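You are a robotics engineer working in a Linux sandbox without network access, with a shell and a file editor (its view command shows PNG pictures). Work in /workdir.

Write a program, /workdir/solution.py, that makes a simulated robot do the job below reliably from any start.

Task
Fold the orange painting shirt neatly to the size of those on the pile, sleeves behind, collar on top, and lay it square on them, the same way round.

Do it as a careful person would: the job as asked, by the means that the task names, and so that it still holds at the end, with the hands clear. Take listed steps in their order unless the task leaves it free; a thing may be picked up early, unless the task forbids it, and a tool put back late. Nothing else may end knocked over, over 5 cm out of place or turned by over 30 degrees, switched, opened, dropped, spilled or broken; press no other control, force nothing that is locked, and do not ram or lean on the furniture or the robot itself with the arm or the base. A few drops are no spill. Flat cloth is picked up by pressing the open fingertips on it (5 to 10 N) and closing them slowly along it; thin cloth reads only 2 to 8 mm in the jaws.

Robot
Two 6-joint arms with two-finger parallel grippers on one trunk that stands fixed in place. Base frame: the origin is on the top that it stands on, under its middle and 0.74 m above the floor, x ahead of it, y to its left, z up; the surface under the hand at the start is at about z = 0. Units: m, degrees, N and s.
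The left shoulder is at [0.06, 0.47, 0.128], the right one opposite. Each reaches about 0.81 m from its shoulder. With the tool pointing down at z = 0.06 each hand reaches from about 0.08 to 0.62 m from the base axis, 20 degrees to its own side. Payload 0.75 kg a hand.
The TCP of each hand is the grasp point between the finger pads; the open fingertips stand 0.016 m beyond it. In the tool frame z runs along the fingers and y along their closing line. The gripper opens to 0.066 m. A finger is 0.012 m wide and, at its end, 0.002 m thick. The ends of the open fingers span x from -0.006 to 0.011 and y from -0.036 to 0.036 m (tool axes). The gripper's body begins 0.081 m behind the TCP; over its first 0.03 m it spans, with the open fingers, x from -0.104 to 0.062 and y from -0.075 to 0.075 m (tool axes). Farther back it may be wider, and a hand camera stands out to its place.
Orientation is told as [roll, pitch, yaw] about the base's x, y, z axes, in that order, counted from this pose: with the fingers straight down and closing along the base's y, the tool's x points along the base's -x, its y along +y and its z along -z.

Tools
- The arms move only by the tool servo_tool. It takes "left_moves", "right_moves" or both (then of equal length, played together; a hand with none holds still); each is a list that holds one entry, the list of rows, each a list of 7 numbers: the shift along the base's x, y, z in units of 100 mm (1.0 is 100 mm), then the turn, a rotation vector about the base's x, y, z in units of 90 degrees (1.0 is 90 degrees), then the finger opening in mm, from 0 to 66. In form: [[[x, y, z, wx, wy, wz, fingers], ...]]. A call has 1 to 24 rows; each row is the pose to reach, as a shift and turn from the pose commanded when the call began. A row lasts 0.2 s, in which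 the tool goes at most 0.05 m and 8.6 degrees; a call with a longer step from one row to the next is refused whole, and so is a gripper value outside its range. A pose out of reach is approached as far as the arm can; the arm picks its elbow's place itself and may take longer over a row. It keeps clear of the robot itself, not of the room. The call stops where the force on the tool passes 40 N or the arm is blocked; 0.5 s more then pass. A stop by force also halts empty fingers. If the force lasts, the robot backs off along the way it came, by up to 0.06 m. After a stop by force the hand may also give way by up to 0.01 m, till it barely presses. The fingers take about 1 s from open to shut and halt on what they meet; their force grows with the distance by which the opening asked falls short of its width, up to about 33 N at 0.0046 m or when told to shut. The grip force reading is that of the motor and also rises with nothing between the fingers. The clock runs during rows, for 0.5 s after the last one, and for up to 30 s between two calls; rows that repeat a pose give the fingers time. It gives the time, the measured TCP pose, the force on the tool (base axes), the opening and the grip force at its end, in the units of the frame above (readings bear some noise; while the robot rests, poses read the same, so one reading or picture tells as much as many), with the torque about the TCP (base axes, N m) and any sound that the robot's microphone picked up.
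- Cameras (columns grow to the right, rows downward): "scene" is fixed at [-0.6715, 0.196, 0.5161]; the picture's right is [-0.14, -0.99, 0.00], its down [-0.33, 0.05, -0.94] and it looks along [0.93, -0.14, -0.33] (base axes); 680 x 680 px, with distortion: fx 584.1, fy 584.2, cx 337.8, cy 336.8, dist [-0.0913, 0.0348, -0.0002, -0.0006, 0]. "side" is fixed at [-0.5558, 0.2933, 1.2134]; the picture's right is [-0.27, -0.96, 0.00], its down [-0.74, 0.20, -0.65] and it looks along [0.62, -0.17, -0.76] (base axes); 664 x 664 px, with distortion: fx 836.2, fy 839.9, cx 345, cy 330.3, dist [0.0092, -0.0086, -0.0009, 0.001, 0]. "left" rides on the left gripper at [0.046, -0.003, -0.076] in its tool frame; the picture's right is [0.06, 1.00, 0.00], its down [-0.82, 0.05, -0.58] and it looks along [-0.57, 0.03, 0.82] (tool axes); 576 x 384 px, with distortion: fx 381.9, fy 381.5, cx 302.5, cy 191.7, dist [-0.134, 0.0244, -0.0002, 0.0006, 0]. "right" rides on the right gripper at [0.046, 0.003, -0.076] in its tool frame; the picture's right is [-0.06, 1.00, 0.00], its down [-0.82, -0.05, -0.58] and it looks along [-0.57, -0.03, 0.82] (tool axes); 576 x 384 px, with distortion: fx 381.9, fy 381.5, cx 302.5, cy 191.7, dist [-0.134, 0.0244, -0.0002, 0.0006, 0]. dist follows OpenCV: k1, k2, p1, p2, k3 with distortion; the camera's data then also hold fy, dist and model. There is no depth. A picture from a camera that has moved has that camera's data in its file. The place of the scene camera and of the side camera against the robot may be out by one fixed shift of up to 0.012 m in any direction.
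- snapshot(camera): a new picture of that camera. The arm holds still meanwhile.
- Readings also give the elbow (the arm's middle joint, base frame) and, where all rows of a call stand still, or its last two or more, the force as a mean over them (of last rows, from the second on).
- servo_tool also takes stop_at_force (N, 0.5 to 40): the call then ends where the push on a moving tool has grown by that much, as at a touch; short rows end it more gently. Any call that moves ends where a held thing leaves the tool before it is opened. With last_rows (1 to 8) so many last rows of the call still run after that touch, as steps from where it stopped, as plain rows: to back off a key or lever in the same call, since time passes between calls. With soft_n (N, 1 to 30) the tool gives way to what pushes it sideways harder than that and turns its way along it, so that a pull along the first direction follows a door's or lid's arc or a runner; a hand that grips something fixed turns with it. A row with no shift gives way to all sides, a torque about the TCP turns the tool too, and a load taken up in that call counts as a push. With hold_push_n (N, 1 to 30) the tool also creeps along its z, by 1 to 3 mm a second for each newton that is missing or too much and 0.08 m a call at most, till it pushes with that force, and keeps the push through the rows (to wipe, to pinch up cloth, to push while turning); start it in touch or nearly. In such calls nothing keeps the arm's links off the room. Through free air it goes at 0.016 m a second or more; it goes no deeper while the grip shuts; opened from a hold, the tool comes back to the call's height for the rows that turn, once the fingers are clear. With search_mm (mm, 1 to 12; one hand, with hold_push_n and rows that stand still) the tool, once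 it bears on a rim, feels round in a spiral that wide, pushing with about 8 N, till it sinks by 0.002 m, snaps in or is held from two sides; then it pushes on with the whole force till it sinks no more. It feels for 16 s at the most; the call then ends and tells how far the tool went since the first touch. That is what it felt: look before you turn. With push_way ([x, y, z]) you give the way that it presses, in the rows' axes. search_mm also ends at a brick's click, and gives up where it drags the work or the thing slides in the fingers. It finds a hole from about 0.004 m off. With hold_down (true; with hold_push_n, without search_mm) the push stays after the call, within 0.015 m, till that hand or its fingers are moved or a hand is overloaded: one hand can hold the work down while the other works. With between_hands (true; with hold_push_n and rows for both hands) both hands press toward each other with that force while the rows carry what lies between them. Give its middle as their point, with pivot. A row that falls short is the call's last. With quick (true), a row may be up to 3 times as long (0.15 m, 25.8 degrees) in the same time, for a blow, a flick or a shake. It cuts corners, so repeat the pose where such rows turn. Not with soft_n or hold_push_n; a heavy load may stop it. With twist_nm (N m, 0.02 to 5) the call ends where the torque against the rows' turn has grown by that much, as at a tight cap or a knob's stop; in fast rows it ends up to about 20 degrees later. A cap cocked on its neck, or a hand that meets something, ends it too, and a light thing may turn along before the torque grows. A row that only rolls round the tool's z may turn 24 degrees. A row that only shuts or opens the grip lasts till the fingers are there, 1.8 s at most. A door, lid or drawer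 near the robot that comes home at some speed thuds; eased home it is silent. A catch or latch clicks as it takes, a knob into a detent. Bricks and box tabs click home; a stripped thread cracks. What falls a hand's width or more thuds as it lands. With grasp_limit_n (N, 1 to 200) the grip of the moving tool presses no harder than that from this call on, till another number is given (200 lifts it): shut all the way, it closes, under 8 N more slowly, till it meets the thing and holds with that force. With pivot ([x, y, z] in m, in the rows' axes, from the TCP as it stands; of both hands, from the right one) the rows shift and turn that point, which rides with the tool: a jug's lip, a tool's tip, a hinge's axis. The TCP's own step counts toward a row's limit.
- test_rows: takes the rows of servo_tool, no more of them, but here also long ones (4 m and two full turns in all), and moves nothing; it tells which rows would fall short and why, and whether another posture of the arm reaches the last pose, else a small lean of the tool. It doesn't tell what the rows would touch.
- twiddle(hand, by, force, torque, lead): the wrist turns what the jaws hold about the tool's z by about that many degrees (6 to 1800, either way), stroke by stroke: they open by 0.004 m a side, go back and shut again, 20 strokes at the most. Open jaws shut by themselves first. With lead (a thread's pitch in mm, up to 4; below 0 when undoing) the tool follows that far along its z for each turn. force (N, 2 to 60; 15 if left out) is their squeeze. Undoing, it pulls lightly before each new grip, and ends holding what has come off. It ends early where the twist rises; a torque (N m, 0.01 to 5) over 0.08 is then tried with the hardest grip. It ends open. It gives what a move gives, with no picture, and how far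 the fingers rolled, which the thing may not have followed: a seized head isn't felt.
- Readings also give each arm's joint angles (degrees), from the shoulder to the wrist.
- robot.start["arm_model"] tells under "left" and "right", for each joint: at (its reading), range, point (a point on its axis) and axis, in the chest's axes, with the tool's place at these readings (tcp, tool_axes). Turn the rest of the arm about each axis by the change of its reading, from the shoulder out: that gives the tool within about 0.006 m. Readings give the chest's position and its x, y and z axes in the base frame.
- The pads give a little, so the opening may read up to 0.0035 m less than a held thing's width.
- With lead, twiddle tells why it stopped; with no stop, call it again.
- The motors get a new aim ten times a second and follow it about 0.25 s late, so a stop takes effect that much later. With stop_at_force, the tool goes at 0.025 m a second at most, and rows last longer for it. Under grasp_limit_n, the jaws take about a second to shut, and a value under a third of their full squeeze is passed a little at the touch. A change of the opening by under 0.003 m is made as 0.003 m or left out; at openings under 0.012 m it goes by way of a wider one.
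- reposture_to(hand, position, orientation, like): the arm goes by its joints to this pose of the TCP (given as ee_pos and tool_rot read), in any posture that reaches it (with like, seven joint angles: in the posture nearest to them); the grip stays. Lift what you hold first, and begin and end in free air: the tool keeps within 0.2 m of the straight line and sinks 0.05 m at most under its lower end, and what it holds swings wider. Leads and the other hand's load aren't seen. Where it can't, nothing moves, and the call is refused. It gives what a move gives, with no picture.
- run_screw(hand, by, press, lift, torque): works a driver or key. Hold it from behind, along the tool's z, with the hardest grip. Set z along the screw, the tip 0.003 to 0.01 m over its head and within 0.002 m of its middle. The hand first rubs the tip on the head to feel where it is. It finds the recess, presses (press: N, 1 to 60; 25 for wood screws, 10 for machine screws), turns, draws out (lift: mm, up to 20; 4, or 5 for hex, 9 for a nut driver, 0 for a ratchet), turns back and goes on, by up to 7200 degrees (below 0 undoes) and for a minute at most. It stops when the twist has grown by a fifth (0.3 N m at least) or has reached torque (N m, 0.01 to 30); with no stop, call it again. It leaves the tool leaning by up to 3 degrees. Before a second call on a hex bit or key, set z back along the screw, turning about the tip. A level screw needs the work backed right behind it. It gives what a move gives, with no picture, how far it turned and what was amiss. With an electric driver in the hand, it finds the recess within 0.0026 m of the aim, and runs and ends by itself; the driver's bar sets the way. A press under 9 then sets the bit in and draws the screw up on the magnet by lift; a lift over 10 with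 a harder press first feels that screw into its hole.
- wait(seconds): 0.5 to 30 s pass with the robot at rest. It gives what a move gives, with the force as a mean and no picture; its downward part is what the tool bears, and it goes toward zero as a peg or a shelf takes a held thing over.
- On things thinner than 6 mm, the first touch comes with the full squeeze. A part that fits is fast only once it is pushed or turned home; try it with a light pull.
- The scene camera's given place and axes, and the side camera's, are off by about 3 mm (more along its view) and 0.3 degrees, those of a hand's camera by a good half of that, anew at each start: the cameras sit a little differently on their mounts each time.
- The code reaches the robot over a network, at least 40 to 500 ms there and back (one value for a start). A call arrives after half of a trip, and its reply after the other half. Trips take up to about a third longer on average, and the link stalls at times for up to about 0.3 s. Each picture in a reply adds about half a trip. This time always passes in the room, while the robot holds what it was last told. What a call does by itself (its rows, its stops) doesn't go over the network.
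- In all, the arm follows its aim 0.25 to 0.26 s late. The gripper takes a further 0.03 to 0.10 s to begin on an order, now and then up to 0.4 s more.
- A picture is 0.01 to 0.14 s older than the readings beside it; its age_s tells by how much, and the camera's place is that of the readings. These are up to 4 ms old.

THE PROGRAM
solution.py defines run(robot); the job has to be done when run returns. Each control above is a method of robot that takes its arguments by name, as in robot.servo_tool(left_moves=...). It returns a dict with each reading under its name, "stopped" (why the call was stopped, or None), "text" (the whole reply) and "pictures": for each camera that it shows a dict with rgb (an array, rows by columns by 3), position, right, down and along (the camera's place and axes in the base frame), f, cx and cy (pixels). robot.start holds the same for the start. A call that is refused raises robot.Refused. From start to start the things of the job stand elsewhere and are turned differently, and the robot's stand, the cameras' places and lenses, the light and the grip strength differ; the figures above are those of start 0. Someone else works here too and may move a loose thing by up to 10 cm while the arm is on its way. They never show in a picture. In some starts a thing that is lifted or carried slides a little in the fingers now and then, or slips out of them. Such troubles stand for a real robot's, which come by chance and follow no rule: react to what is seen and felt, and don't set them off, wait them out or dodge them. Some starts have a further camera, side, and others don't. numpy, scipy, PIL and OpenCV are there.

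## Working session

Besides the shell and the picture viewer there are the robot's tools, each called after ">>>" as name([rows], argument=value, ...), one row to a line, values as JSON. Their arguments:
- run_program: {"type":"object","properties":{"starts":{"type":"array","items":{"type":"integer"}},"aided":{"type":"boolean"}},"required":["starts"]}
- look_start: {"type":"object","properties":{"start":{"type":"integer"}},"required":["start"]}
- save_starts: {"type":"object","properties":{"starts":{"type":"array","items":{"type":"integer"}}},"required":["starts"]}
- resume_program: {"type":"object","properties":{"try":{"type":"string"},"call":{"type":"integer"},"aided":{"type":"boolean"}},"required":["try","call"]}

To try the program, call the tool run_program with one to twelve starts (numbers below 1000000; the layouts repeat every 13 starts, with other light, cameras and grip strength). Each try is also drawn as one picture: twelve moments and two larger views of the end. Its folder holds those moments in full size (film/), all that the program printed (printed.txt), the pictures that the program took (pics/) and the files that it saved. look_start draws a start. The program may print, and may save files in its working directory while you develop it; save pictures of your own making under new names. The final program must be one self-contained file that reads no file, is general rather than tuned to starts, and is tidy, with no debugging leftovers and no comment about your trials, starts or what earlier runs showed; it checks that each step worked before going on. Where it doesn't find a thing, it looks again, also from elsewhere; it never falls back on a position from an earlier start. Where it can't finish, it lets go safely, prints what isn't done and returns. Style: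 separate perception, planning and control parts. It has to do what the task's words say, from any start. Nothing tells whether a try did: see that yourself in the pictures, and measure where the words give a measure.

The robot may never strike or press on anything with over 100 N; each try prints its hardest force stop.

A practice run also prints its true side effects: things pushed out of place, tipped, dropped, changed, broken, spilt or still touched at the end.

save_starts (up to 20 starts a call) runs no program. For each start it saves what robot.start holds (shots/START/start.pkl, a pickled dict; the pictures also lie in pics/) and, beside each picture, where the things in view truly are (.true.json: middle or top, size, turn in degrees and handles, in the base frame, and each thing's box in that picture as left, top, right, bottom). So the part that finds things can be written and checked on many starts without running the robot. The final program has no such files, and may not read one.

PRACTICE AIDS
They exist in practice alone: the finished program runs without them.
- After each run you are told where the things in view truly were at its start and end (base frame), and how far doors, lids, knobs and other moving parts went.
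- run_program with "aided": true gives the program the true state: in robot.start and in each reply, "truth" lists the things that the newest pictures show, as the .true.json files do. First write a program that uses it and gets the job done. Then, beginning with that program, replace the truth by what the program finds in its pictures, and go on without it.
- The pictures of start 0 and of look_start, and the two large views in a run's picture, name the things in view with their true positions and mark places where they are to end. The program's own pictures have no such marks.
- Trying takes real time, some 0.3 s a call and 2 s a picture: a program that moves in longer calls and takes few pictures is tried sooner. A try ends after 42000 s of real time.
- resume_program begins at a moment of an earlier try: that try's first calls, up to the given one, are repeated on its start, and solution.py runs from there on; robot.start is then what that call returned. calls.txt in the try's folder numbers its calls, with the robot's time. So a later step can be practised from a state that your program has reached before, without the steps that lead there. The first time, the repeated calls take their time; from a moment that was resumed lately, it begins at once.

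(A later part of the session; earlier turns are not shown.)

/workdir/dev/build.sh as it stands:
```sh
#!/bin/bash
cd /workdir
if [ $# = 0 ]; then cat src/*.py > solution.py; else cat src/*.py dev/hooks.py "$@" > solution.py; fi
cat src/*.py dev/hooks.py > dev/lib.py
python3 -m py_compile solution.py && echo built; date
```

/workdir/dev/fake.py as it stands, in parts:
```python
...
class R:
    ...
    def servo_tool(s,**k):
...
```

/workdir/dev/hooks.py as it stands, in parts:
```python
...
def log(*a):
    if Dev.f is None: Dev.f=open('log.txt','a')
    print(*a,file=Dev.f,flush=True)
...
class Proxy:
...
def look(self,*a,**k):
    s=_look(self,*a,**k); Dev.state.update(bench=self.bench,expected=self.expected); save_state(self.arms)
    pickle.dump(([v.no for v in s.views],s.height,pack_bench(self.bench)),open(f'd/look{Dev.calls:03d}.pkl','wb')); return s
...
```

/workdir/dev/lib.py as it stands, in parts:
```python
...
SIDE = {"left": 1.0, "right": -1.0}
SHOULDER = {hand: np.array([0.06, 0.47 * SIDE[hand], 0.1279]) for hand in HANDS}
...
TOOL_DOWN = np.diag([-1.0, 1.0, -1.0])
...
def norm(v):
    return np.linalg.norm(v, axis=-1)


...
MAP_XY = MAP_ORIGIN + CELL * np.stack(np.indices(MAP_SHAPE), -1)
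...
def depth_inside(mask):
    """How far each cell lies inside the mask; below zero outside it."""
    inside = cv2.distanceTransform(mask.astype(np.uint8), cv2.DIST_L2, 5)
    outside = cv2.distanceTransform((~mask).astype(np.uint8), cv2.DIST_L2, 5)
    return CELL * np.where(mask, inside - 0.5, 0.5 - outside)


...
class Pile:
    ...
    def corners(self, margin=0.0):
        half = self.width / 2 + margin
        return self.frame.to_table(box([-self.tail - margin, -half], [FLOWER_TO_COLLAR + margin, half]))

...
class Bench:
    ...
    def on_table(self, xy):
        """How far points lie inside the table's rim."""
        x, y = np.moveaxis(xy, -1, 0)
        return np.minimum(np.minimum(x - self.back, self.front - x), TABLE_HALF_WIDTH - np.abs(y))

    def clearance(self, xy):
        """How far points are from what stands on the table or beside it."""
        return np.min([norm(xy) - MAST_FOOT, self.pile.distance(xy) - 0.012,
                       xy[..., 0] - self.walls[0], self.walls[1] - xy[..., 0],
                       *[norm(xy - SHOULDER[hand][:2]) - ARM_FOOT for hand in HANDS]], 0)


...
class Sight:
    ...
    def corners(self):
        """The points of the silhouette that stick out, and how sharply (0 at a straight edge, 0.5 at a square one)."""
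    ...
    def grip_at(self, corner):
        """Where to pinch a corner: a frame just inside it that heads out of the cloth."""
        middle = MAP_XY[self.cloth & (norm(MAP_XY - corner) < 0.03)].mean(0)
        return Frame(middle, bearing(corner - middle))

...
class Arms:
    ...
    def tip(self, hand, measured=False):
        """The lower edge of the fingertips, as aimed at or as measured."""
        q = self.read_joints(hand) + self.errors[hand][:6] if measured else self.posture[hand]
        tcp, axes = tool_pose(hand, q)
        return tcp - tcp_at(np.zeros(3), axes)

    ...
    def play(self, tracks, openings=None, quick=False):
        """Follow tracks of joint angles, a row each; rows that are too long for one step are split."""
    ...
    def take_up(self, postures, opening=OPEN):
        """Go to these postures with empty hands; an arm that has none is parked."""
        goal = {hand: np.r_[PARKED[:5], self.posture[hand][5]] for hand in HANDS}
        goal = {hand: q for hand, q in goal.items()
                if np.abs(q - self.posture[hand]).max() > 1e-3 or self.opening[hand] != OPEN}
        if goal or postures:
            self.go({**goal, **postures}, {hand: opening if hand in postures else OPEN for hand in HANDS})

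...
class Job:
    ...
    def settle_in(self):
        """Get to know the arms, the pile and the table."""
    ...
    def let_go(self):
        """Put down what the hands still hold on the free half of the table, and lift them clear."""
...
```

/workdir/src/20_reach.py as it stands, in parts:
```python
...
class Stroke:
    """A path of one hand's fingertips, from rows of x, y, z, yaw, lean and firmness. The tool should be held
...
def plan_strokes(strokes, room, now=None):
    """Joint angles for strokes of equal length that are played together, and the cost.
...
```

```bash
cd /workdir && grep -n "hold_push\|stop_at_force" dev/*.py runs/00[1-6]_start0/*.py 2>/dev/null | cut -c1-240 | head; ls runs | tr '\n' ' '; ls runs/002_start0; head -c 3500 runs/002_start0/printed.txt
```

```text
002_start0 003_start0 005_start0 005_start2 005_start3 005_start9 006_start0 006_start10 006_start16 006_start17 006_start3 006_start4 006_start8 006_start9 007_start0 007_start1 007_start10 007_start11 007_start12 007_start2 007_start3 007_start4 007_start5 007_start6 007_start7 007_start9 calls.txt
film
film.png
pics
printed.txt
s001_left.pkl
s002_right.pkl
s003_left.pkl
s004_right.pkl
s005_scene.pkl
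s006_left.pkl
s007_right.pkl
s008_left.pkl
s009_right.pkl
s010_side.pkl
solution.py
/workdir/runs/002_start0
[{'name': 'orange painting shirt', 'centre': [0.197, 0.194, 0.028], 'corners': [[0.082, 0.226, 0.013], [0.23, 0.086, 0.011], [0.324, 0.198, 0.008], [0.16, 0.286, 0.038]], 'top_z': 0.073, 'own_corners': [[0.133, 0.184, 0.002], [0.195, 0.116, 0.002], [0.234, 0.104, 0.001], [0.123, 0.25, 0.001]], 'lies_open': 0.2, 'neck': [0.297, 0.217, 0.002]}, {'name': 'folded orange shirt', 'centre': [0.241, -0.158, 0.031], 'size': [0.189, 0.229, 0.021], 'yaw': -83.0, 'tilt': 0, 'foot_top_z': [0.021, 0.042]}, {'name': 'folded orange shirt', 'centre': [0.253, -0.148, 0.01], 'size': [0.189, 0.229, 0.021], 'yaw': -86.0, 'tilt': 0, 'foot_top_z': [-0.002, 0.022]}]
up l t=2.0 real=3.7 cmd [0.2  0.33 0.4 ] err [ 1.1  1.4 -0.4] rerr [-0.1 -0.   0.4] F [-1.7, 0.8, -3.6] w 0.066 0.0  []
up r t=2.0 real=3.7 cmd [ 0.2  -0.33  0.4 ] err [ 1.6 -0.4  2.2] rerr [ 0.2 -0.1  0. ] F [-1.2, -1.3, -2.9] w 0.066 0.1  []
clock: 2.0
left_ee_pos: [0.2011, 0.3314, 0.3996]
left_tool_rot: [-0.1, -0.1, -44.6]
left_wrist_force: [-1.7, 0.8, -3.6]
left_torque: [-0.03, -0.1, 0.02]
left_grip_width: 0.066
left_finger_force: 0.0
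left_joint angles: [44.3, -20.6, 0.0, 76.2, 0.2, 124.4, -0.3]
left_elbow: [0.024, 0.5049, 0.4301]
right_ee_pos: [0.2016, -0.3304, 0.4022]
right_tool_rot: [0.1, -0.2, 45.0]
right_wrist_force: [-1.2, -1.3, -2.9]
right_torque: [0.04, -0.09, 0.0]
right_grip_width: 0.066
right_finger_force: 0.1
right_joint angles: [44.5, -20.3, 0.0, 75.3, 0.2, 124.7, -0.4]
right_elbow: [0.026, -0.504, 0.4299]
left joints allow a turn about the tool's z of: [170.0, -170.0]
right joints allow a turn about the tool's z of: [170.0, -170.0]
chest position: [-0.0, -0.0001, 0.1279]
chest axes: [[1.0, 0.0, 0.0], [0.0, 1.0, 0.0], [0.0, 0.0, 1.0]]
['stopped', 'text', 'clock', 'left_ee_pos', 'left_tool_rot', 'left_wrist_force', 'left_torque', 'left_grip_width', 'left_finger_force', 'left_joint angles', 'left_elbow', 'right_ee_pos', 'right_tool_rot', 'right_wrist_force', 'right_torque', 'right_grip_width', 'right_finger_force', 'right_joint angles', 'right_elbow', "left joints allow a turn about the tool's z of", "right joints allow a turn about the tool's z of", 'chest position', 'chest axes', 'truth', 'pictures']
snap 1 left  real=1.7
taken ['stopped', 'text', 'taken', 'truth', 'pictures']
[{'name': 'orange painting shirt', 'centre': [0.197, 0.194, 0.028], 'corners': [[0.082, 0.226, 0.013], [0.23, 0.086, 0.011], [0.324, 0.198, 0.008], [0.16, 0.286, 0.038]], 'top_z': 0.073, 'own_corners': [[0.133, 0.184, 0.002], [0.195, 0.116, 0.002], [0.234, 0.104, 0.001], [0.123, 0.25, 0.001]], 'lies_open': 0.2, 'neck': [0.297, 0.217, 0.002]}, {'name': 'folded orange shirt', 'centre': [0.241, -0.158, 0.031], 'size': [0.189, 0.229, 0.021], 'yaw': -83.0, 'tilt': 0, 'foot_top_z': [0.021, 0.042]}, {'name': 'folded orange shirt', 'centre': [0.253, -0.148, 0.01], 'size': [0.189, 0.229, 0.021], 'yaw': -86.0, 'tilt': 0, 'foot_top_z':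 [-0.002, 0.022]}]
snap 2 right  real=1.2
turn l t=5.5 real=6.7 cmd [0.25 0.2  0.42] err [ 1.   0.5 -2.8] rerr [1.  0.  0.1] F [-1.9, 2.3, -3.6] w 0.066 0.0  []
turn r t=5.5 real=6.7 cmd [ 0.25 -0.2   0.42] err [ 0.9  0.  -0.2] rerr [-1.2 -0.1 -0.4] F [-0.2, -0.6, -2.2] w 0.066 0.0  []
turn l t=8.5 real=6.0 cmd [0.25 0.15 0.45] err [ 1.4 -0.6 -3.3] rerr [1.7 1.1 0.2] F [0.2, 1.9, -1.2] w 0.066 0.0  []
turn r t=8.5 real=6.0 cmd [ 0.25 -0.15  0.45] err [ 1.6  0.7 -1.1] rerr [-1.9  1.1  0. ] F [-0.2, 0.8, -0.4] w 0.066 0.1  []
clock: 8.5
left_ee_pos: [0.2514, 0.1494, 0
```

```bash
cd /workdir && grep -l "hold_push\|stop_at_force" runs/*/solution.py dev/*.py; echo ---; grep -h BENCH runs/007_start*/log.txt | cut -c1-150; for k in 0 2 5 7; do grep -h "^#" runs/007_start$k/log.txt | sed -n '50p' | cut -c1-60; done
```

```text
---
BENCH -0.05 0.646 (np.float64(-0.25), np.float64(0.646)) left [ 0.2416 -0.1531] 7.733492728996485 0.034904262201281545 0.04149999999999992 0.1985 {'le
BENCH -0.10700000000000001 0.582 (np.float64(-0.30700000000000005), np.float64(0.582)) left [ 0.13   -0.2644] -9.203593500424832 0.03581047437079299 0
BENCH -0.05 0.642 (np.float64(-0.25), np.float64(0.642)) left [ 0.2132 -0.2488] 28.933776015455003 0.03644522697964455 0.03999999999999992 0.194 {'lef
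BENCH -0.246 0.44699999999999995 (np.float64(-0.446), np.float64(0.697)) right [0.1508 0.2093] 167.78077216658596 0.0370121609658123 0.043999999999999
BENCH -0.258 0.399 (np.float64(-0.458), np.float64(0.649)) right [0.1026 0.219 ] -150.08848742533564 0.035731617949944054 0.04199999999999992 0.1955 {
BENCH -0.24000000000000002 0.45099999999999996 (np.float64(-0.24000000000000002), np.float64(0.701)) right [0.2108 0.2483] 168.1245577381818 0.0371088
BENCH -0.048 0.646 (np.float64(-0.248), np.float64(0.646)) left [ 0.2905 -0.2978] 27.311784771099006 0.03607794814365622 0.03999999999999992 0.195 {'l
BENCH -0.049 0.644 (np.float64(-0.249), np.float64(0.644)) left [ 0.2775 -0.2412] -27.23187610630144 0.03618298273180432 0.04599999999999992 0.185 {'l
BENCH -0.258 0.401 (np.float64(-0.458), np.float64(0.651)) right [0.1515 0.2489] -144.1303209913967 0.03626974487011807 0.03999999999999992 0.19675 {'
BENCH -0.24000000000000002 0.454 (np.float64(-0.24000000000000002), np.float64(0.704)) right [0.2274 0.2593] -177.23647000340264 0.033593008529080565 
BENCH -0.097 0.594 (np.float64(-0.29700000000000004), np.float64(0.594)) left [ 0.1934 -0.2357] 10.084449367853024 0.035429837401905195 0.043999999999
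BENCH -0.053000000000000005 0.64 (np.float64(-0.253), np.float64(0.64)) left [ 0.2713 -0.2946] -17.4519132582365 0.03545485137417424 0.044999999999999
#37 t=43.4 r=94 l n=6q tip [0.207 0.4   0.342] err [ 1.   0.
#37 t=56.4 r=137 l n=6q tip [0.183 0.264 0.455] err [ 1.6  4
#37 t=55.4 r=117 l n=6q tip [0.183 0.194 0.455] err [-0.9  0
#37 t=53.6 r=123 l n=6q tip [0.207 0.4   0.342] err [ 0.2  1
```

```bash
cd /workdir && grep -n -A16 "def pinch" runs/006_start0/solution.py | cut -c1-200 | head -40; grep -n -A12 "def pinch\|def grab" runs/005_start0/solution.py | cut -c1-220 | head -30
```

```text
768:def pinch(arms,strokes,width=30,press=.004,hover=.06):
769-    """strokes start at table level"""
770-    still={h:arms.posture[h] for h in HANDS if h not in strokes and arms.opening[h]==0}
771-    tracks,cost=plan_strokes(strokes,arms.room,still); log('cost',cost)
772-    def at(h,dz):
773-        tcp,axes=tool_pose(h,tracks[h][0]); back=np.array([*axes[:2,2],0])*max(dz,0)*.5
774-        return joints_for(h,tcp+dz*UP-back,axes)[0]
775-    g={h:at(h,hover) for h in strokes}
776-    for h in HANDS:
777-        if h not in strokes and h not in still: g[h]=np.r_[PARKED[:5],arms.posture[h][5]]
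778-    arms.go(g,{h:width for h in strokes})
779-    arms.play({h:np.array([at(h,z) for z in (.025,.008,-press,-press,-press,-press)]) for h in strokes},{h:[width]*4+[width/2,0] for h in strokes})
780-    return {h:t[1:] for h,t in tracks.items()}
781-def release(arms,hands,width=25,rise=.07):
782-    def at(h,dz):
783-        tcp,axes=tool_pose(h,arms.posture[h]); return arms.shifted(h,dz*UP-np.array([*axes[:2,2],0])*dz*.7)
784-    arms.play({h:np.array([at(h,z) for z in (0,.015,.04,rise)]) for h in hands},{h:width for h in hands})
```

```bash
cd /workdir && cat > dev/x3.py <<'E'
def run(robot):
    robot=Proxy(robot); job=Job(robot); job.settle_in(); bench,room,arms=job.bench,job.arms.room,job.arms
    sight=job.look()
    free=(depth_inside(sight.cloth)<-.07)&(bench.clearance(MAP_XY)>.05)&(bench.on_table(MAP_XY)>.04)
    def rep(name,o,hands):
        arms.reply=o
        x=[l for l in o['text'].split('\n') if not l.startswith(('left_','right_','clock','chest','left joints','right joints'))]
        for h in hands: log('  EXP',name,h[0],'t',round(o['clock'],1),'tipz',round(arms.tip(h,True)[2]*1e3,1),'F',o[h+'_wrist_force'],'w',round(o[h+'_grip_width']*1e3,1),o[h+'_finger_force'],o['stopped'],x,[k for k in o if not k.startswith(('left','right','chest'))])
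    def still(hands,ops,**k): return robot.servo_tool(**{h+'_moves':[[[0,0,0,0,0,0,w] for w in ops]] for h in hands},**k)
    def anchor(h):
        p,a=arms.order[h]
        try: rep('anchor',robot.reposture_to(hand=h,position=p.tolist(),orientation=Rotation.from_matrix(a@TOOL_DOWN).as_euler('xyz',degrees=True).tolist(),like=arms.reply[h+'_joint angles']),[h])
        except robot.Refused as e: log('  EXP refused',e)
        log('  EXP err',(arms.tip(h,True)-arms.tip(h)).round(4))
    def trial(spots,mode,z=.006,lift=False):
        try: tr,_=plan_strokes({h:Stroke(np.array([[*p,zz,0,0,0] for zz in (.07,.035,z)])) for h,p in spots.items()},room)
        except Trouble: return
        log('EXP',mode,{h:round(float(norm(p-SHOULDER[h][:2])),2) for h,p in spots.items()})
        H=list(spots); arms.take_up({h:t[0] for h,t in tr.items()},34); arms.play({h:t[1:] for h,t in tr.items()}); rep('down',arms.reply,H)
        if mode=='split':
            rep('push1',still(H,[34],hold_push_n=7),H); rep('push5',still(H,[34]*5,hold_push_n=7),H); rep('close',still(H,[0]),H)
        elif mode=='joint': rep('push+close',still(H,[34,34,34,0],hold_push_n=7),H)
        elif mode=='ramp': rep('push+ramp',still(H,[34,34,34,27,20,13,0],hold_push_n=7),H)
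        elif mode=='slow': rep('push+slow',still(H,[34,34,0],hold_push_n=7,grasp_limit_n=30),H)
        for h in H: arms.opening[h]=0
        arms.play({h:t[1:2] for h,t in tr.items()}); rep('up35',arms.reply,H)
        arms.play({h:t[[1,0]] for h,t in tr.items()},dict.fromkeys(H,34))
        for h in H: anchor(h)
    def spot(h,r):
        P=MAP_XY[free]; P=P[(SIDE[h]*P[:,1]>.08)&(P[:,0]>.1)] if r<.55 else P[P[:,0]>.25]
        return P[np.argmin(np.abs(norm(P-SHOULDER[h][:2])-r)-.02*bench.clearance(P))]
    for spots,mode in (({'left':.23},'split'),({'right':.35},'split'),({'left':.62},'split'),({'left':.25,'right':.48},'joint'),({'left':.48,'right':.25},'ramp'),({'right':.62},'slow')):
        try: trial({h:spot(h,r) for h,r in spots.items()},mode)
        except Trouble as e: log('EXP trouble',e); job.let_go()
    c,sh=sight.corners(); c=c[np.argsort(-sh)]
    for p,mode in zip(c,('joint','ramp','slow')):
        try: trial({bench.folder:sight.grip_at(p).origin},mode,.01)
        except Trouble as e: log('EXP trouble',e); job.let_go()
E
dev/build.sh dev/x3.py
```

```text
built
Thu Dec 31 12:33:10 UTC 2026
```

>>> run_program(starts=[0,2,3], aided=true)

```text
start 0: the program ran to its end; ended at 141 s after 104 calls; force stops 0; side effects: none; picture: runs/008_start0/film.png
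truly, at the start (base frame, m): orange painting shirt middle [0.197, 0.194, 0.028], its own corners (two of the hem, then the upper outer ends) [[0.133, 0.184, 0.002], [0.195, 0.116, 0.002], [0.234, 0.104, 0.001], [0.123, 0.25, 0.001]], the middle of its top edge [0.297, 0.217, 0.002], 20% lying open; folded orange shirt middle [0.241, -0.158, 0.031], turned -83.0 degrees; folded orange shirt middle [0.253, -0.148, 0.01], turned -86.0 degrees
truly, at the end (base frame, m): orange painting shirt middle [0.199, 0.191, 0.024], its own corners (two of the hem, then the upper outer ends) [[0.133, 0.185, 0.002], [0.192, 0.115, 0.001], [0.235, 0.104, 0.001], [0.123, 0.25, 0.001]], the middle of its top edge [0.303, 0.213, 0.005], 22% lying open; folded orange shirt middle [0.253, -0.148, 0.01], turned -86.0 degrees; folded orange shirt middle [0.241, -0.158, 0.031], turned -83.0 degrees

start 2: the program ran to its end; ended at 154 s after 102 calls; force stops 0; side effects: none; picture: runs/008_start2/film.png
truly, at the start (base frame, m): orange painting shirt middle [0.191, -0.222, 0.028], its own corners (two of the hem, then the upper outer ends) [[0.256, -0.231, 0.002], [0.216, -0.148, 0.002], [0.182, -0.126, 0.001], [0.246, -0.297, 0.001]], the middle of its top edge [0.09, -0.215, 0.002], 21% lying open; orange paint pot middle [0.349, 0.74, 0.024], turned -90.0 degrees; folded orange shirt middle [0.21, 0.25, 0.031], turned 77.0 degrees; black paint pot middle [0.275, 0.74, 0.024], turned -90.0 degrees; folded orange shirt middle [0.2, 0.25, 0.01], turned 74.0 degrees; blue paint pot middle [0.201, 0.74, 0.024], turned -90.0 degrees; purple paint pot middle [0.386, 0.81, 0.024], turned -90.0 degrees; yellow paint pot middle [0.238, 0.81, 0.024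], turned -90.0 degrees; green paint pot middle [0.127, 0.74, 0.024], turned -90.0 degrees; red paint pot middle [0.164, 0.81, 0.024], turned -90.0 degrees
truly, at the end (base frame, m): orange painting shirt middle [0.189, -0.227, 0.025], its own corners (two of the hem, then the upper outer ends) [[0.255, -0.233, 0.002], [0.214, -0.151, 0.002], [0.172, -0.129, 0.001], [0.251, -0.307, 0.001]], the middle of its top edge [0.084, -0.209, 0.005], 22% lying open; folded orange shirt middle [0.21, 0.25, 0.031], turned 77.0 degrees; folded orange shirt middle [0.2, 0.25, 0.01], turned 74.0 degrees

start 3: the program ran to its end; ended at 145 s after 104 calls; force stops 0; side effects: none; picture: runs/008_start3/film.png
truly, at the start (base frame, m): orange painting shirt middle [0.189, 0.07, 0.028], its own corners (two of the hem, then the upper outer ends) [[0.124, 0.071, 0.002], [0.173, -0.006, 0.002], [0.21, -0.025, 0.001], [0.126, 0.138, 0.001]], the middle of its top edge [0.291, 0.074, 0.002], 20% lying open; folded orange shirt middle [0.29, -0.299, 0.031], turned -64.0 degrees; folded orange shirt middle [0.297, -0.294, 0.01], turned -66.0 degrees; green paint pot middle [0.273, -0.84, 0.024], turned 90.0 degrees
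truly, at the end (base frame, m): orange painting shirt middle [0.193, 0.073, 0.026], its own corners (two of the hem, then the upper outer ends) [[0.126, 0.07, 0.002], [0.181, -0.004, 0.001], [0.223, -0.02, 0.007], [0.126, 0.138, 0.001]], the middle of its top edge [0.298, 0.074, 0.003], 20% lying open; folded orange shirt middle [0.29, -0.299, 0.031], turned -64.0 degrees; folded orange shirt middle [0.297, -0.294, 0.01], turned -66.0 degrees
```

```bash
cd /workdir && grep "EXP" runs/008_start0/log.txt | sed "s/\['stopped', 'text', 'clock', 'truth', 'pictures'\]//; s/\['stopped', 'text', 'clock', 'pictures'\]//" | cut -c1-330
```

```text
EXP split {'left': 0.23}
  EXP down l t 56.7 tipz 5.7 F [0.2, 0.4, 2.3] w 34.0 0.0 None [] 
  EXP push1 l t 57.5 tipz 2.8 F [0.8, -0.1, 1.9] w 34.0 0.1 None [] 
  EXP push5 l t 59.1 tipz -0.5 F [-2.8, 1.4, 16.0] w 33.8 0.1 None [] 
  EXP close l t 60.3 tipz -0.2 F [-1.4, -2.4, 11.0] w 0.0 25.8 None [] 
  EXP up35 l t 61.2 tipz 27.3 F [0.4, 0.2, -2.3] w 0.0 26.0 None [] 
  EXP anchor l t 63.5 tipz 69.3 F [-0.2, -1.0, -2.0] w 34.0 0.0 None [] 
  EXP err [-0.0004  0.0003 -0.0007]
EXP split {'right': 0.35}
  EXP down r t 66.5 tipz 7.2 F [0.6, 0.0, 1.5] w 34.0 0.1 None [] 
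  EXP push1 r t 67.4 tipz 3.9 F [1.0, -0.1, 1.9] w 34.0 0.0 None [] 
  EXP push5 r t 69.0 tipz -1.1 F [-1.1, 0.8, 14.0] w 34.0 0.1 None [] 
  EXP close r t 70.4 tipz -0.9 F [1.5, 1.5, 10.9] w 0.0 25.8 None [] 
  EXP up35 r t 71.2 tipz 23.8 F [-0.6, 0.8, -2.1] w 0.0 26.1 None [] 
  EXP anchor r t 73.5 tipz 67.4 F [0.9, 0.7, -2.7] w 34.0 0.0 None [] 
  EXP err [-0.0005 -0.0012 -0.0026]
EXP split {'left': 0.62}
  EXP down l t 77.2 tipz 13.4 F [0.4, -0.7, 1.3] w 34.0 0.0 None [] 
  EXP push1 l t 78.0 tipz 9.9 F [0.4, -0.5, 1.2] w 34.0 0.0 None [] 
  EXP push5 l t 79.7 tipz 1.3 F [-10.2, 12.3, 9.9] w 34.0 0.7 None [] 
  EXP close l t 81.0 tipz 1.0 F [-6.3, 9.5, 8.8] w 0.0 25.2 None [] 
  EXP up35 l t 81.8 tipz 17.4 F [0.2, -0.4, -1.6] w 0.0 25.4 None [] 
  EXP anchor l t 84.1 tipz 69.1 F [5.0, -6.9, 0.1] w 34.0 0.0 None [] 
  EXP err [-0.0001 -0.0043 -0.0009]
EXP joint {'left': 0.25, 'right': 0.48}
  EXP down l t 87.2 tipz 5.9 F [0.6, -1.1, 1.8] w 34.0 0.1 None [] 
  EXP down r t 87.2 tipz 10.4 F [0.8, -0.1, 1.7] w 34.0 0.0 None [] 
  EXP push+close l t 89.0 tipz 0.1 F [-1.0, -2.6, 12.4] w 0.0 26.3 None [] 
  EXP push+close r t 89.0 tipz -0.1 F [0.3, 0.1, 2.0] w 0.0 26.2 None [] 
  EXP up35 l t 89.9 tipz 27.2 F [0.3, 0.0, -1.3] w 0.0 25.4 None [] 
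  EXP up35 r t 89.9 tipz 22.9 F [-0.4, -0.3, -1.1] w 0.0 25.6 None [] 
  EXP anchor l t 92.4 tipz 69.1 F [-0.7, -0.2, -3.1] w 34.0 0.1 None [] 
  EXP err [-0.0003  0.0007 -0.0009]
  EXP anchor r t 93.3 tipz 65.3 F [-0.2, -0.4, -2.7] w 34.0 0.1 None [] 
  EXP err [-0.0003 -0.0017 -0.0047]
EXP ramp {'left': 0.48, 'right': 0.25}
  EXP down l t 96.1 tipz 8.3 F [0.9, 0.3, 0.8] w 34.0 0.0 None [] 
  EXP down r t 96.1 tipz 6.5 F [0.7, 0.4, 1.3] w 34.0 0.1 None [] 
  EXP push+ramp l t 98.8 tipz 0.6 F [0.0, -1.0, 8.1] w 0.0 24.2 None [] 
  EXP push+ramp r t 98.8 tipz -0.5 F [1.5, 0.5, 2.7] w 0.0 25.9 None [] 
  EXP up35 l t 99.6 tipz 20.0 F [-0.4, 0.4, -2.6] w 0.0 23.0 None [] 
  EXP up35 r t 99.6 tipz 28.3 F [-0.1, 0.8, -2.7] w 0.0 25.8 None [] 
  EXP anchor l t 101.9 tipz 65.1 F [-0.7, -0.3, -2.9] w 34.0 0.1 None [] 
  EXP err [-0.0008 -0.0001 -0.0049]
  EXP anchor r t 102.7 tipz 68.8 F [0.8, -0.3, -2.6] w 34.0 0.0 None [] 
  EXP err [-0.0003 -0.0009 -0.0012]
EXP slow {'right': 0.62}
  EXP down r t 106.0 tipz 10.9 F [0.3, 0.9, 1.8] w 34.0 0.1 None [] 
  EXP push+slow r t 107.6 tipz 0.1 F [-3.2, -4.2, 0.9] w 0.0 25.3 None [] 
  EXP up35 r t 108.6 tipz 23.9 F [6.4, 5.7, -1.1] w 0.0 25.4 None [] 
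  EXP anchor r t 110.9 tipz 64.4 F [2.8, 3.0, -1.9] w 34.0 0.1 None [] 
  EXP err [-0.0013  0.0018 -0.0056]
EXP joint {'left': 0.36}
  EXP down l t 114.4 tipz 11.9 F [0.4, -0.5, 1.9] w 34.0 0.1 None [] 
  EXP push+close l t 120.6 tipz 3.7 F [-0.4, -1.7, 9.1] w 6.0 3.8 None [] 
  EXP up35 l t 121.9 tipz 25.2 F [0.4, -0.3, -3.3] w 3.0 33.4 None [] 
  EXP anchor l t 124.2 tipz 67.4 F [0.0, 0.5, -3.1] w 34.0 0.2 None [] 
  EXP err [-0.0013 -0.0007 -0.0026]
EXP ramp {'left': 0.41}
  EXP down l t 126.5 tipz 12.6 F [0.0, -0.4, 0.7] w 34.0 0.1 None [] 
  EXP push+ramp l t 130.8 tipz 2.3 F [-0.3, 1.2, 8.9] w 2.5 33.3 None [] 
  EXP up35 l t 131.6 tipz 18.8 F [0.0, 0.2, -2.2] w 2.5 33.1 None [] 
  EXP anchor l t 133.9 tipz 66.5 F [-1.2, 0.1, -2.8] w 33.5 0.0 None [] 
  EXP err [ 0.0003  0.0009 -0.0035]
EXP slow {'left': 0.38}
  EXP down l t 136.0 tipz 12.3 F [0.5, -0.5, 2.9] w 33.5 0.0 None [] 
  EXP push+slow l t 138.2 tipz 6.4 F [-0.1, 0.5, 8.4] w 3.0 33.5 None [] 
  EXP up35 l t 139.1 tipz 24.2 F [0.1, 0.8, -2.4] w 3.0 33.1 None [] 
  EXP anchor l t 141.4 tipz 66.9 F [-1.0, -0.1, -2.2] w 34.0 0.1 None [] 
  EXP err [ 0.0004  0.0011 -0.0031]
```

```bash
cd /workdir && for k in 2 3; do grep "EXP" runs/008_start$k/log.txt | grep -v "anchor\|EXP err" | sed "s/\['stopped', 'text', 'clock', 'truth', 'pictures'\]//; s/\['stopped', 'text', 'clock', 'pictures'\]//; s/None \[\]//; s/ *EXP//" | cut -c1-230 | tail -30; done
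```

```text
 joint {'left': 0.25, 'right': 0.48}
 down l t 98.1 tipz 6.7 F [0.2, 0.0, 1.4] w 34.1 0.1  
 down r t 98.1 tipz 8.8 F [0.3, 0.7, 2.0] w 34.1 0.1  
 push+close l t 100.2 tipz 1.4 F [0.9, -0.1, 6.5] w 0.0 26.0  
 push+close r t 100.2 tipz -0.3 F [-0.7, 4.1, 6.3] w 0.0 25.4  
 up35 l t 101.3 tipz 31.2 F [0.3, 0.2, -2.8] w 0.0 25.4  
 up35 r t 101.3 tipz 21.7 F [1.0, -0.2, -3.1] w 0.0 25.6  
 ramp {'left': 0.48, 'right': 0.25}
 down l t 108.8 tipz 8.0 F [-0.8, -1.1, 0.8] w 34.1 0.0  
 down r t 108.8 tipz 6.9 F [0.6, 0.6, 1.0] w 34.1 0.1  
 push+ramp l t 111.6 tipz 2.3 F [0.4, -0.7, 7.9] w 0.0 23.7  
 push+ramp r t 111.6 tipz -0.5 F [-0.4, 3.1, 2.8] w 0.0 25.8  
 up35 l t 112.6 tipz 23.5 F [-0.4, -0.3, -1.7] w 0.0 24.2  
 up35 r t 112.6 tipz 28.7 F [-0.5, 0.7, -2.8] w 0.0 25.9  
 slow {'right': 0.62}
 down r t 120.2 tipz 11.3 F [1.3, 1.1, 1.2] w 34.1 0.1  
 push+slow r t 122.0 tipz 1.0 F [-0.8, -0.7, 0.4] w 0.0 25.8  
 up35 r t 123.1 tipz 21.2 F [-0.6, 0.2, -2.0] w 0.0 25.8  
 joint {'right': 0.27}
 down r t 129.2 tipz 11.4 F [-0.3, 1.2, 1.9] w 34.1 0.3  
 push+close r t 131.5 tipz 6.4 F [0.3, -1.0, 9.9] w 2.6 32.6  
 up35 r t 132.5 tipz 27.4 F [1.0, -0.2, -2.1] w 2.6 33.0  
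 ramp {'right': 0.29}
 down r t 138.2 tipz 11.4 F [-0.1, 0.3, 1.4] w 33.7 0.1  
 push+ramp r t 141.4 tipz 2.5 F [0.1, 2.3, 8.2] w 2.2 32.6  
 up35 r t 142.4 tipz 26.4 F [-0.3, -0.8, -1.3] w 2.2 32.7  
 slow {'right': 0.37}
 down r t 148.0 tipz 12.3 F [1.8, -0.2, 2.1] w 34.1 0.1  
 push+slow r t 150.4 tipz 2.9 F [0.0, 1.1, 9.4] w 2.2 33.1  
 up35 r t 151.5 tipz 23.4 F [-1.1, 0.1, -1.6] w 2.0 33.3  
 joint {'left': 0.25, 'right': 0.48}
 down l t 92.2 tipz 6.1 F [-0.4, -0.4, 0.6] w 34.0 0.0  
 down r t 92.2 tipz 9.0 F [1.4, 0.1, 0.9] w 34.0 0.1  
 push+close l t 94.1 tipz -0.0 F [-1.7, 0.7, 9.7] w 0.0 23.8  
 push+close r t 94.1 tipz 0.8 F [-4.4, 0.0, 8.3] w 0.0 23.6  
 up35 l t 95.0 tipz 27.9 F [0.5, -0.7, -1.2] w 0.0 23.5  
 up35 r t 95.0 tipz 21.4 F [-0.4, 0.7, -1.4] w 0.0 23.8  
 ramp {'left': 0.48, 'right': 0.25}
 down l t 101.6 tipz 10.0 F [0.2, 0.1, 1.6] w 34.0 0.1  
 down r t 101.6 tipz 6.6 F [0.2, 0.6, 0.7] w 34.0 0.1  
 push+ramp l t 103.9 tipz 0.2 F [-1.1, -2.6, 7.6] w 0.0 21.0  
 push+ramp r t 103.9 tipz 0.1 F [1.0, 0.5, 6.6] w 0.0 23.1  
 up35 l t 104.9 tipz 20.6 F [0.0, -0.9, -2.2] w 0.0 20.7  
 up35 r t 104.9 tipz 29.5 F [-0.7, 0.4, -2.5] w 0.0 22.9  
 slow {'right': 0.62}
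 down r t 112.3 tipz 12.8 F [1.6, 1.5, 0.7] w 34.0 0.1  
 push+slow r t 114.1 tipz 2.2 F [-2.5, -3.4, 0.2] w 0.0 24.1  
 up35 r t 115.0 tipz 20.8 F [0.9, -0.2, -1.5] w 0.0 23.2  
 joint {'left': 0.51}
 down l t 121.7 tipz 14.6 F [0.1, -1.3, 1.1] w 34.0 0.1  
 push+close l t 124.3 tipz 2.4 F [-0.3, -0.9, 7.7] w 1.8 29.8  
 up35 l t 125.2 tipz 15.1 F [-0.3, -0.5, -2.5] w 1.8 30.4  
 ramp {'left': 0.52}
 down l t 130.2 tipz 13.7 F [0.6, -0.2, 1.4] w 33.8 0.1  
 push+ramp l t 133.2 tipz 1.6 F [0.9, 1.1, 10.3] w 2.3 30.1  
 up35 l t 134.1 tipz 13.0 F [0.3, -0.4, -2.0] w 2.3 29.6  
 slow {'left': 0.47}
 down l t 139.3 tipz 12.5 F [0.9, -1.6, 1.5] w 34.3 0.0  
 push+slow l t 141.4 tipz 3.9 F [-1.3, 1.0, 7.8] w 2.3 29.6  
 up35 l t 142.4 tipz 18.6 F [-0.2, -0.6, -1.4] w 2.3 30.3  
```

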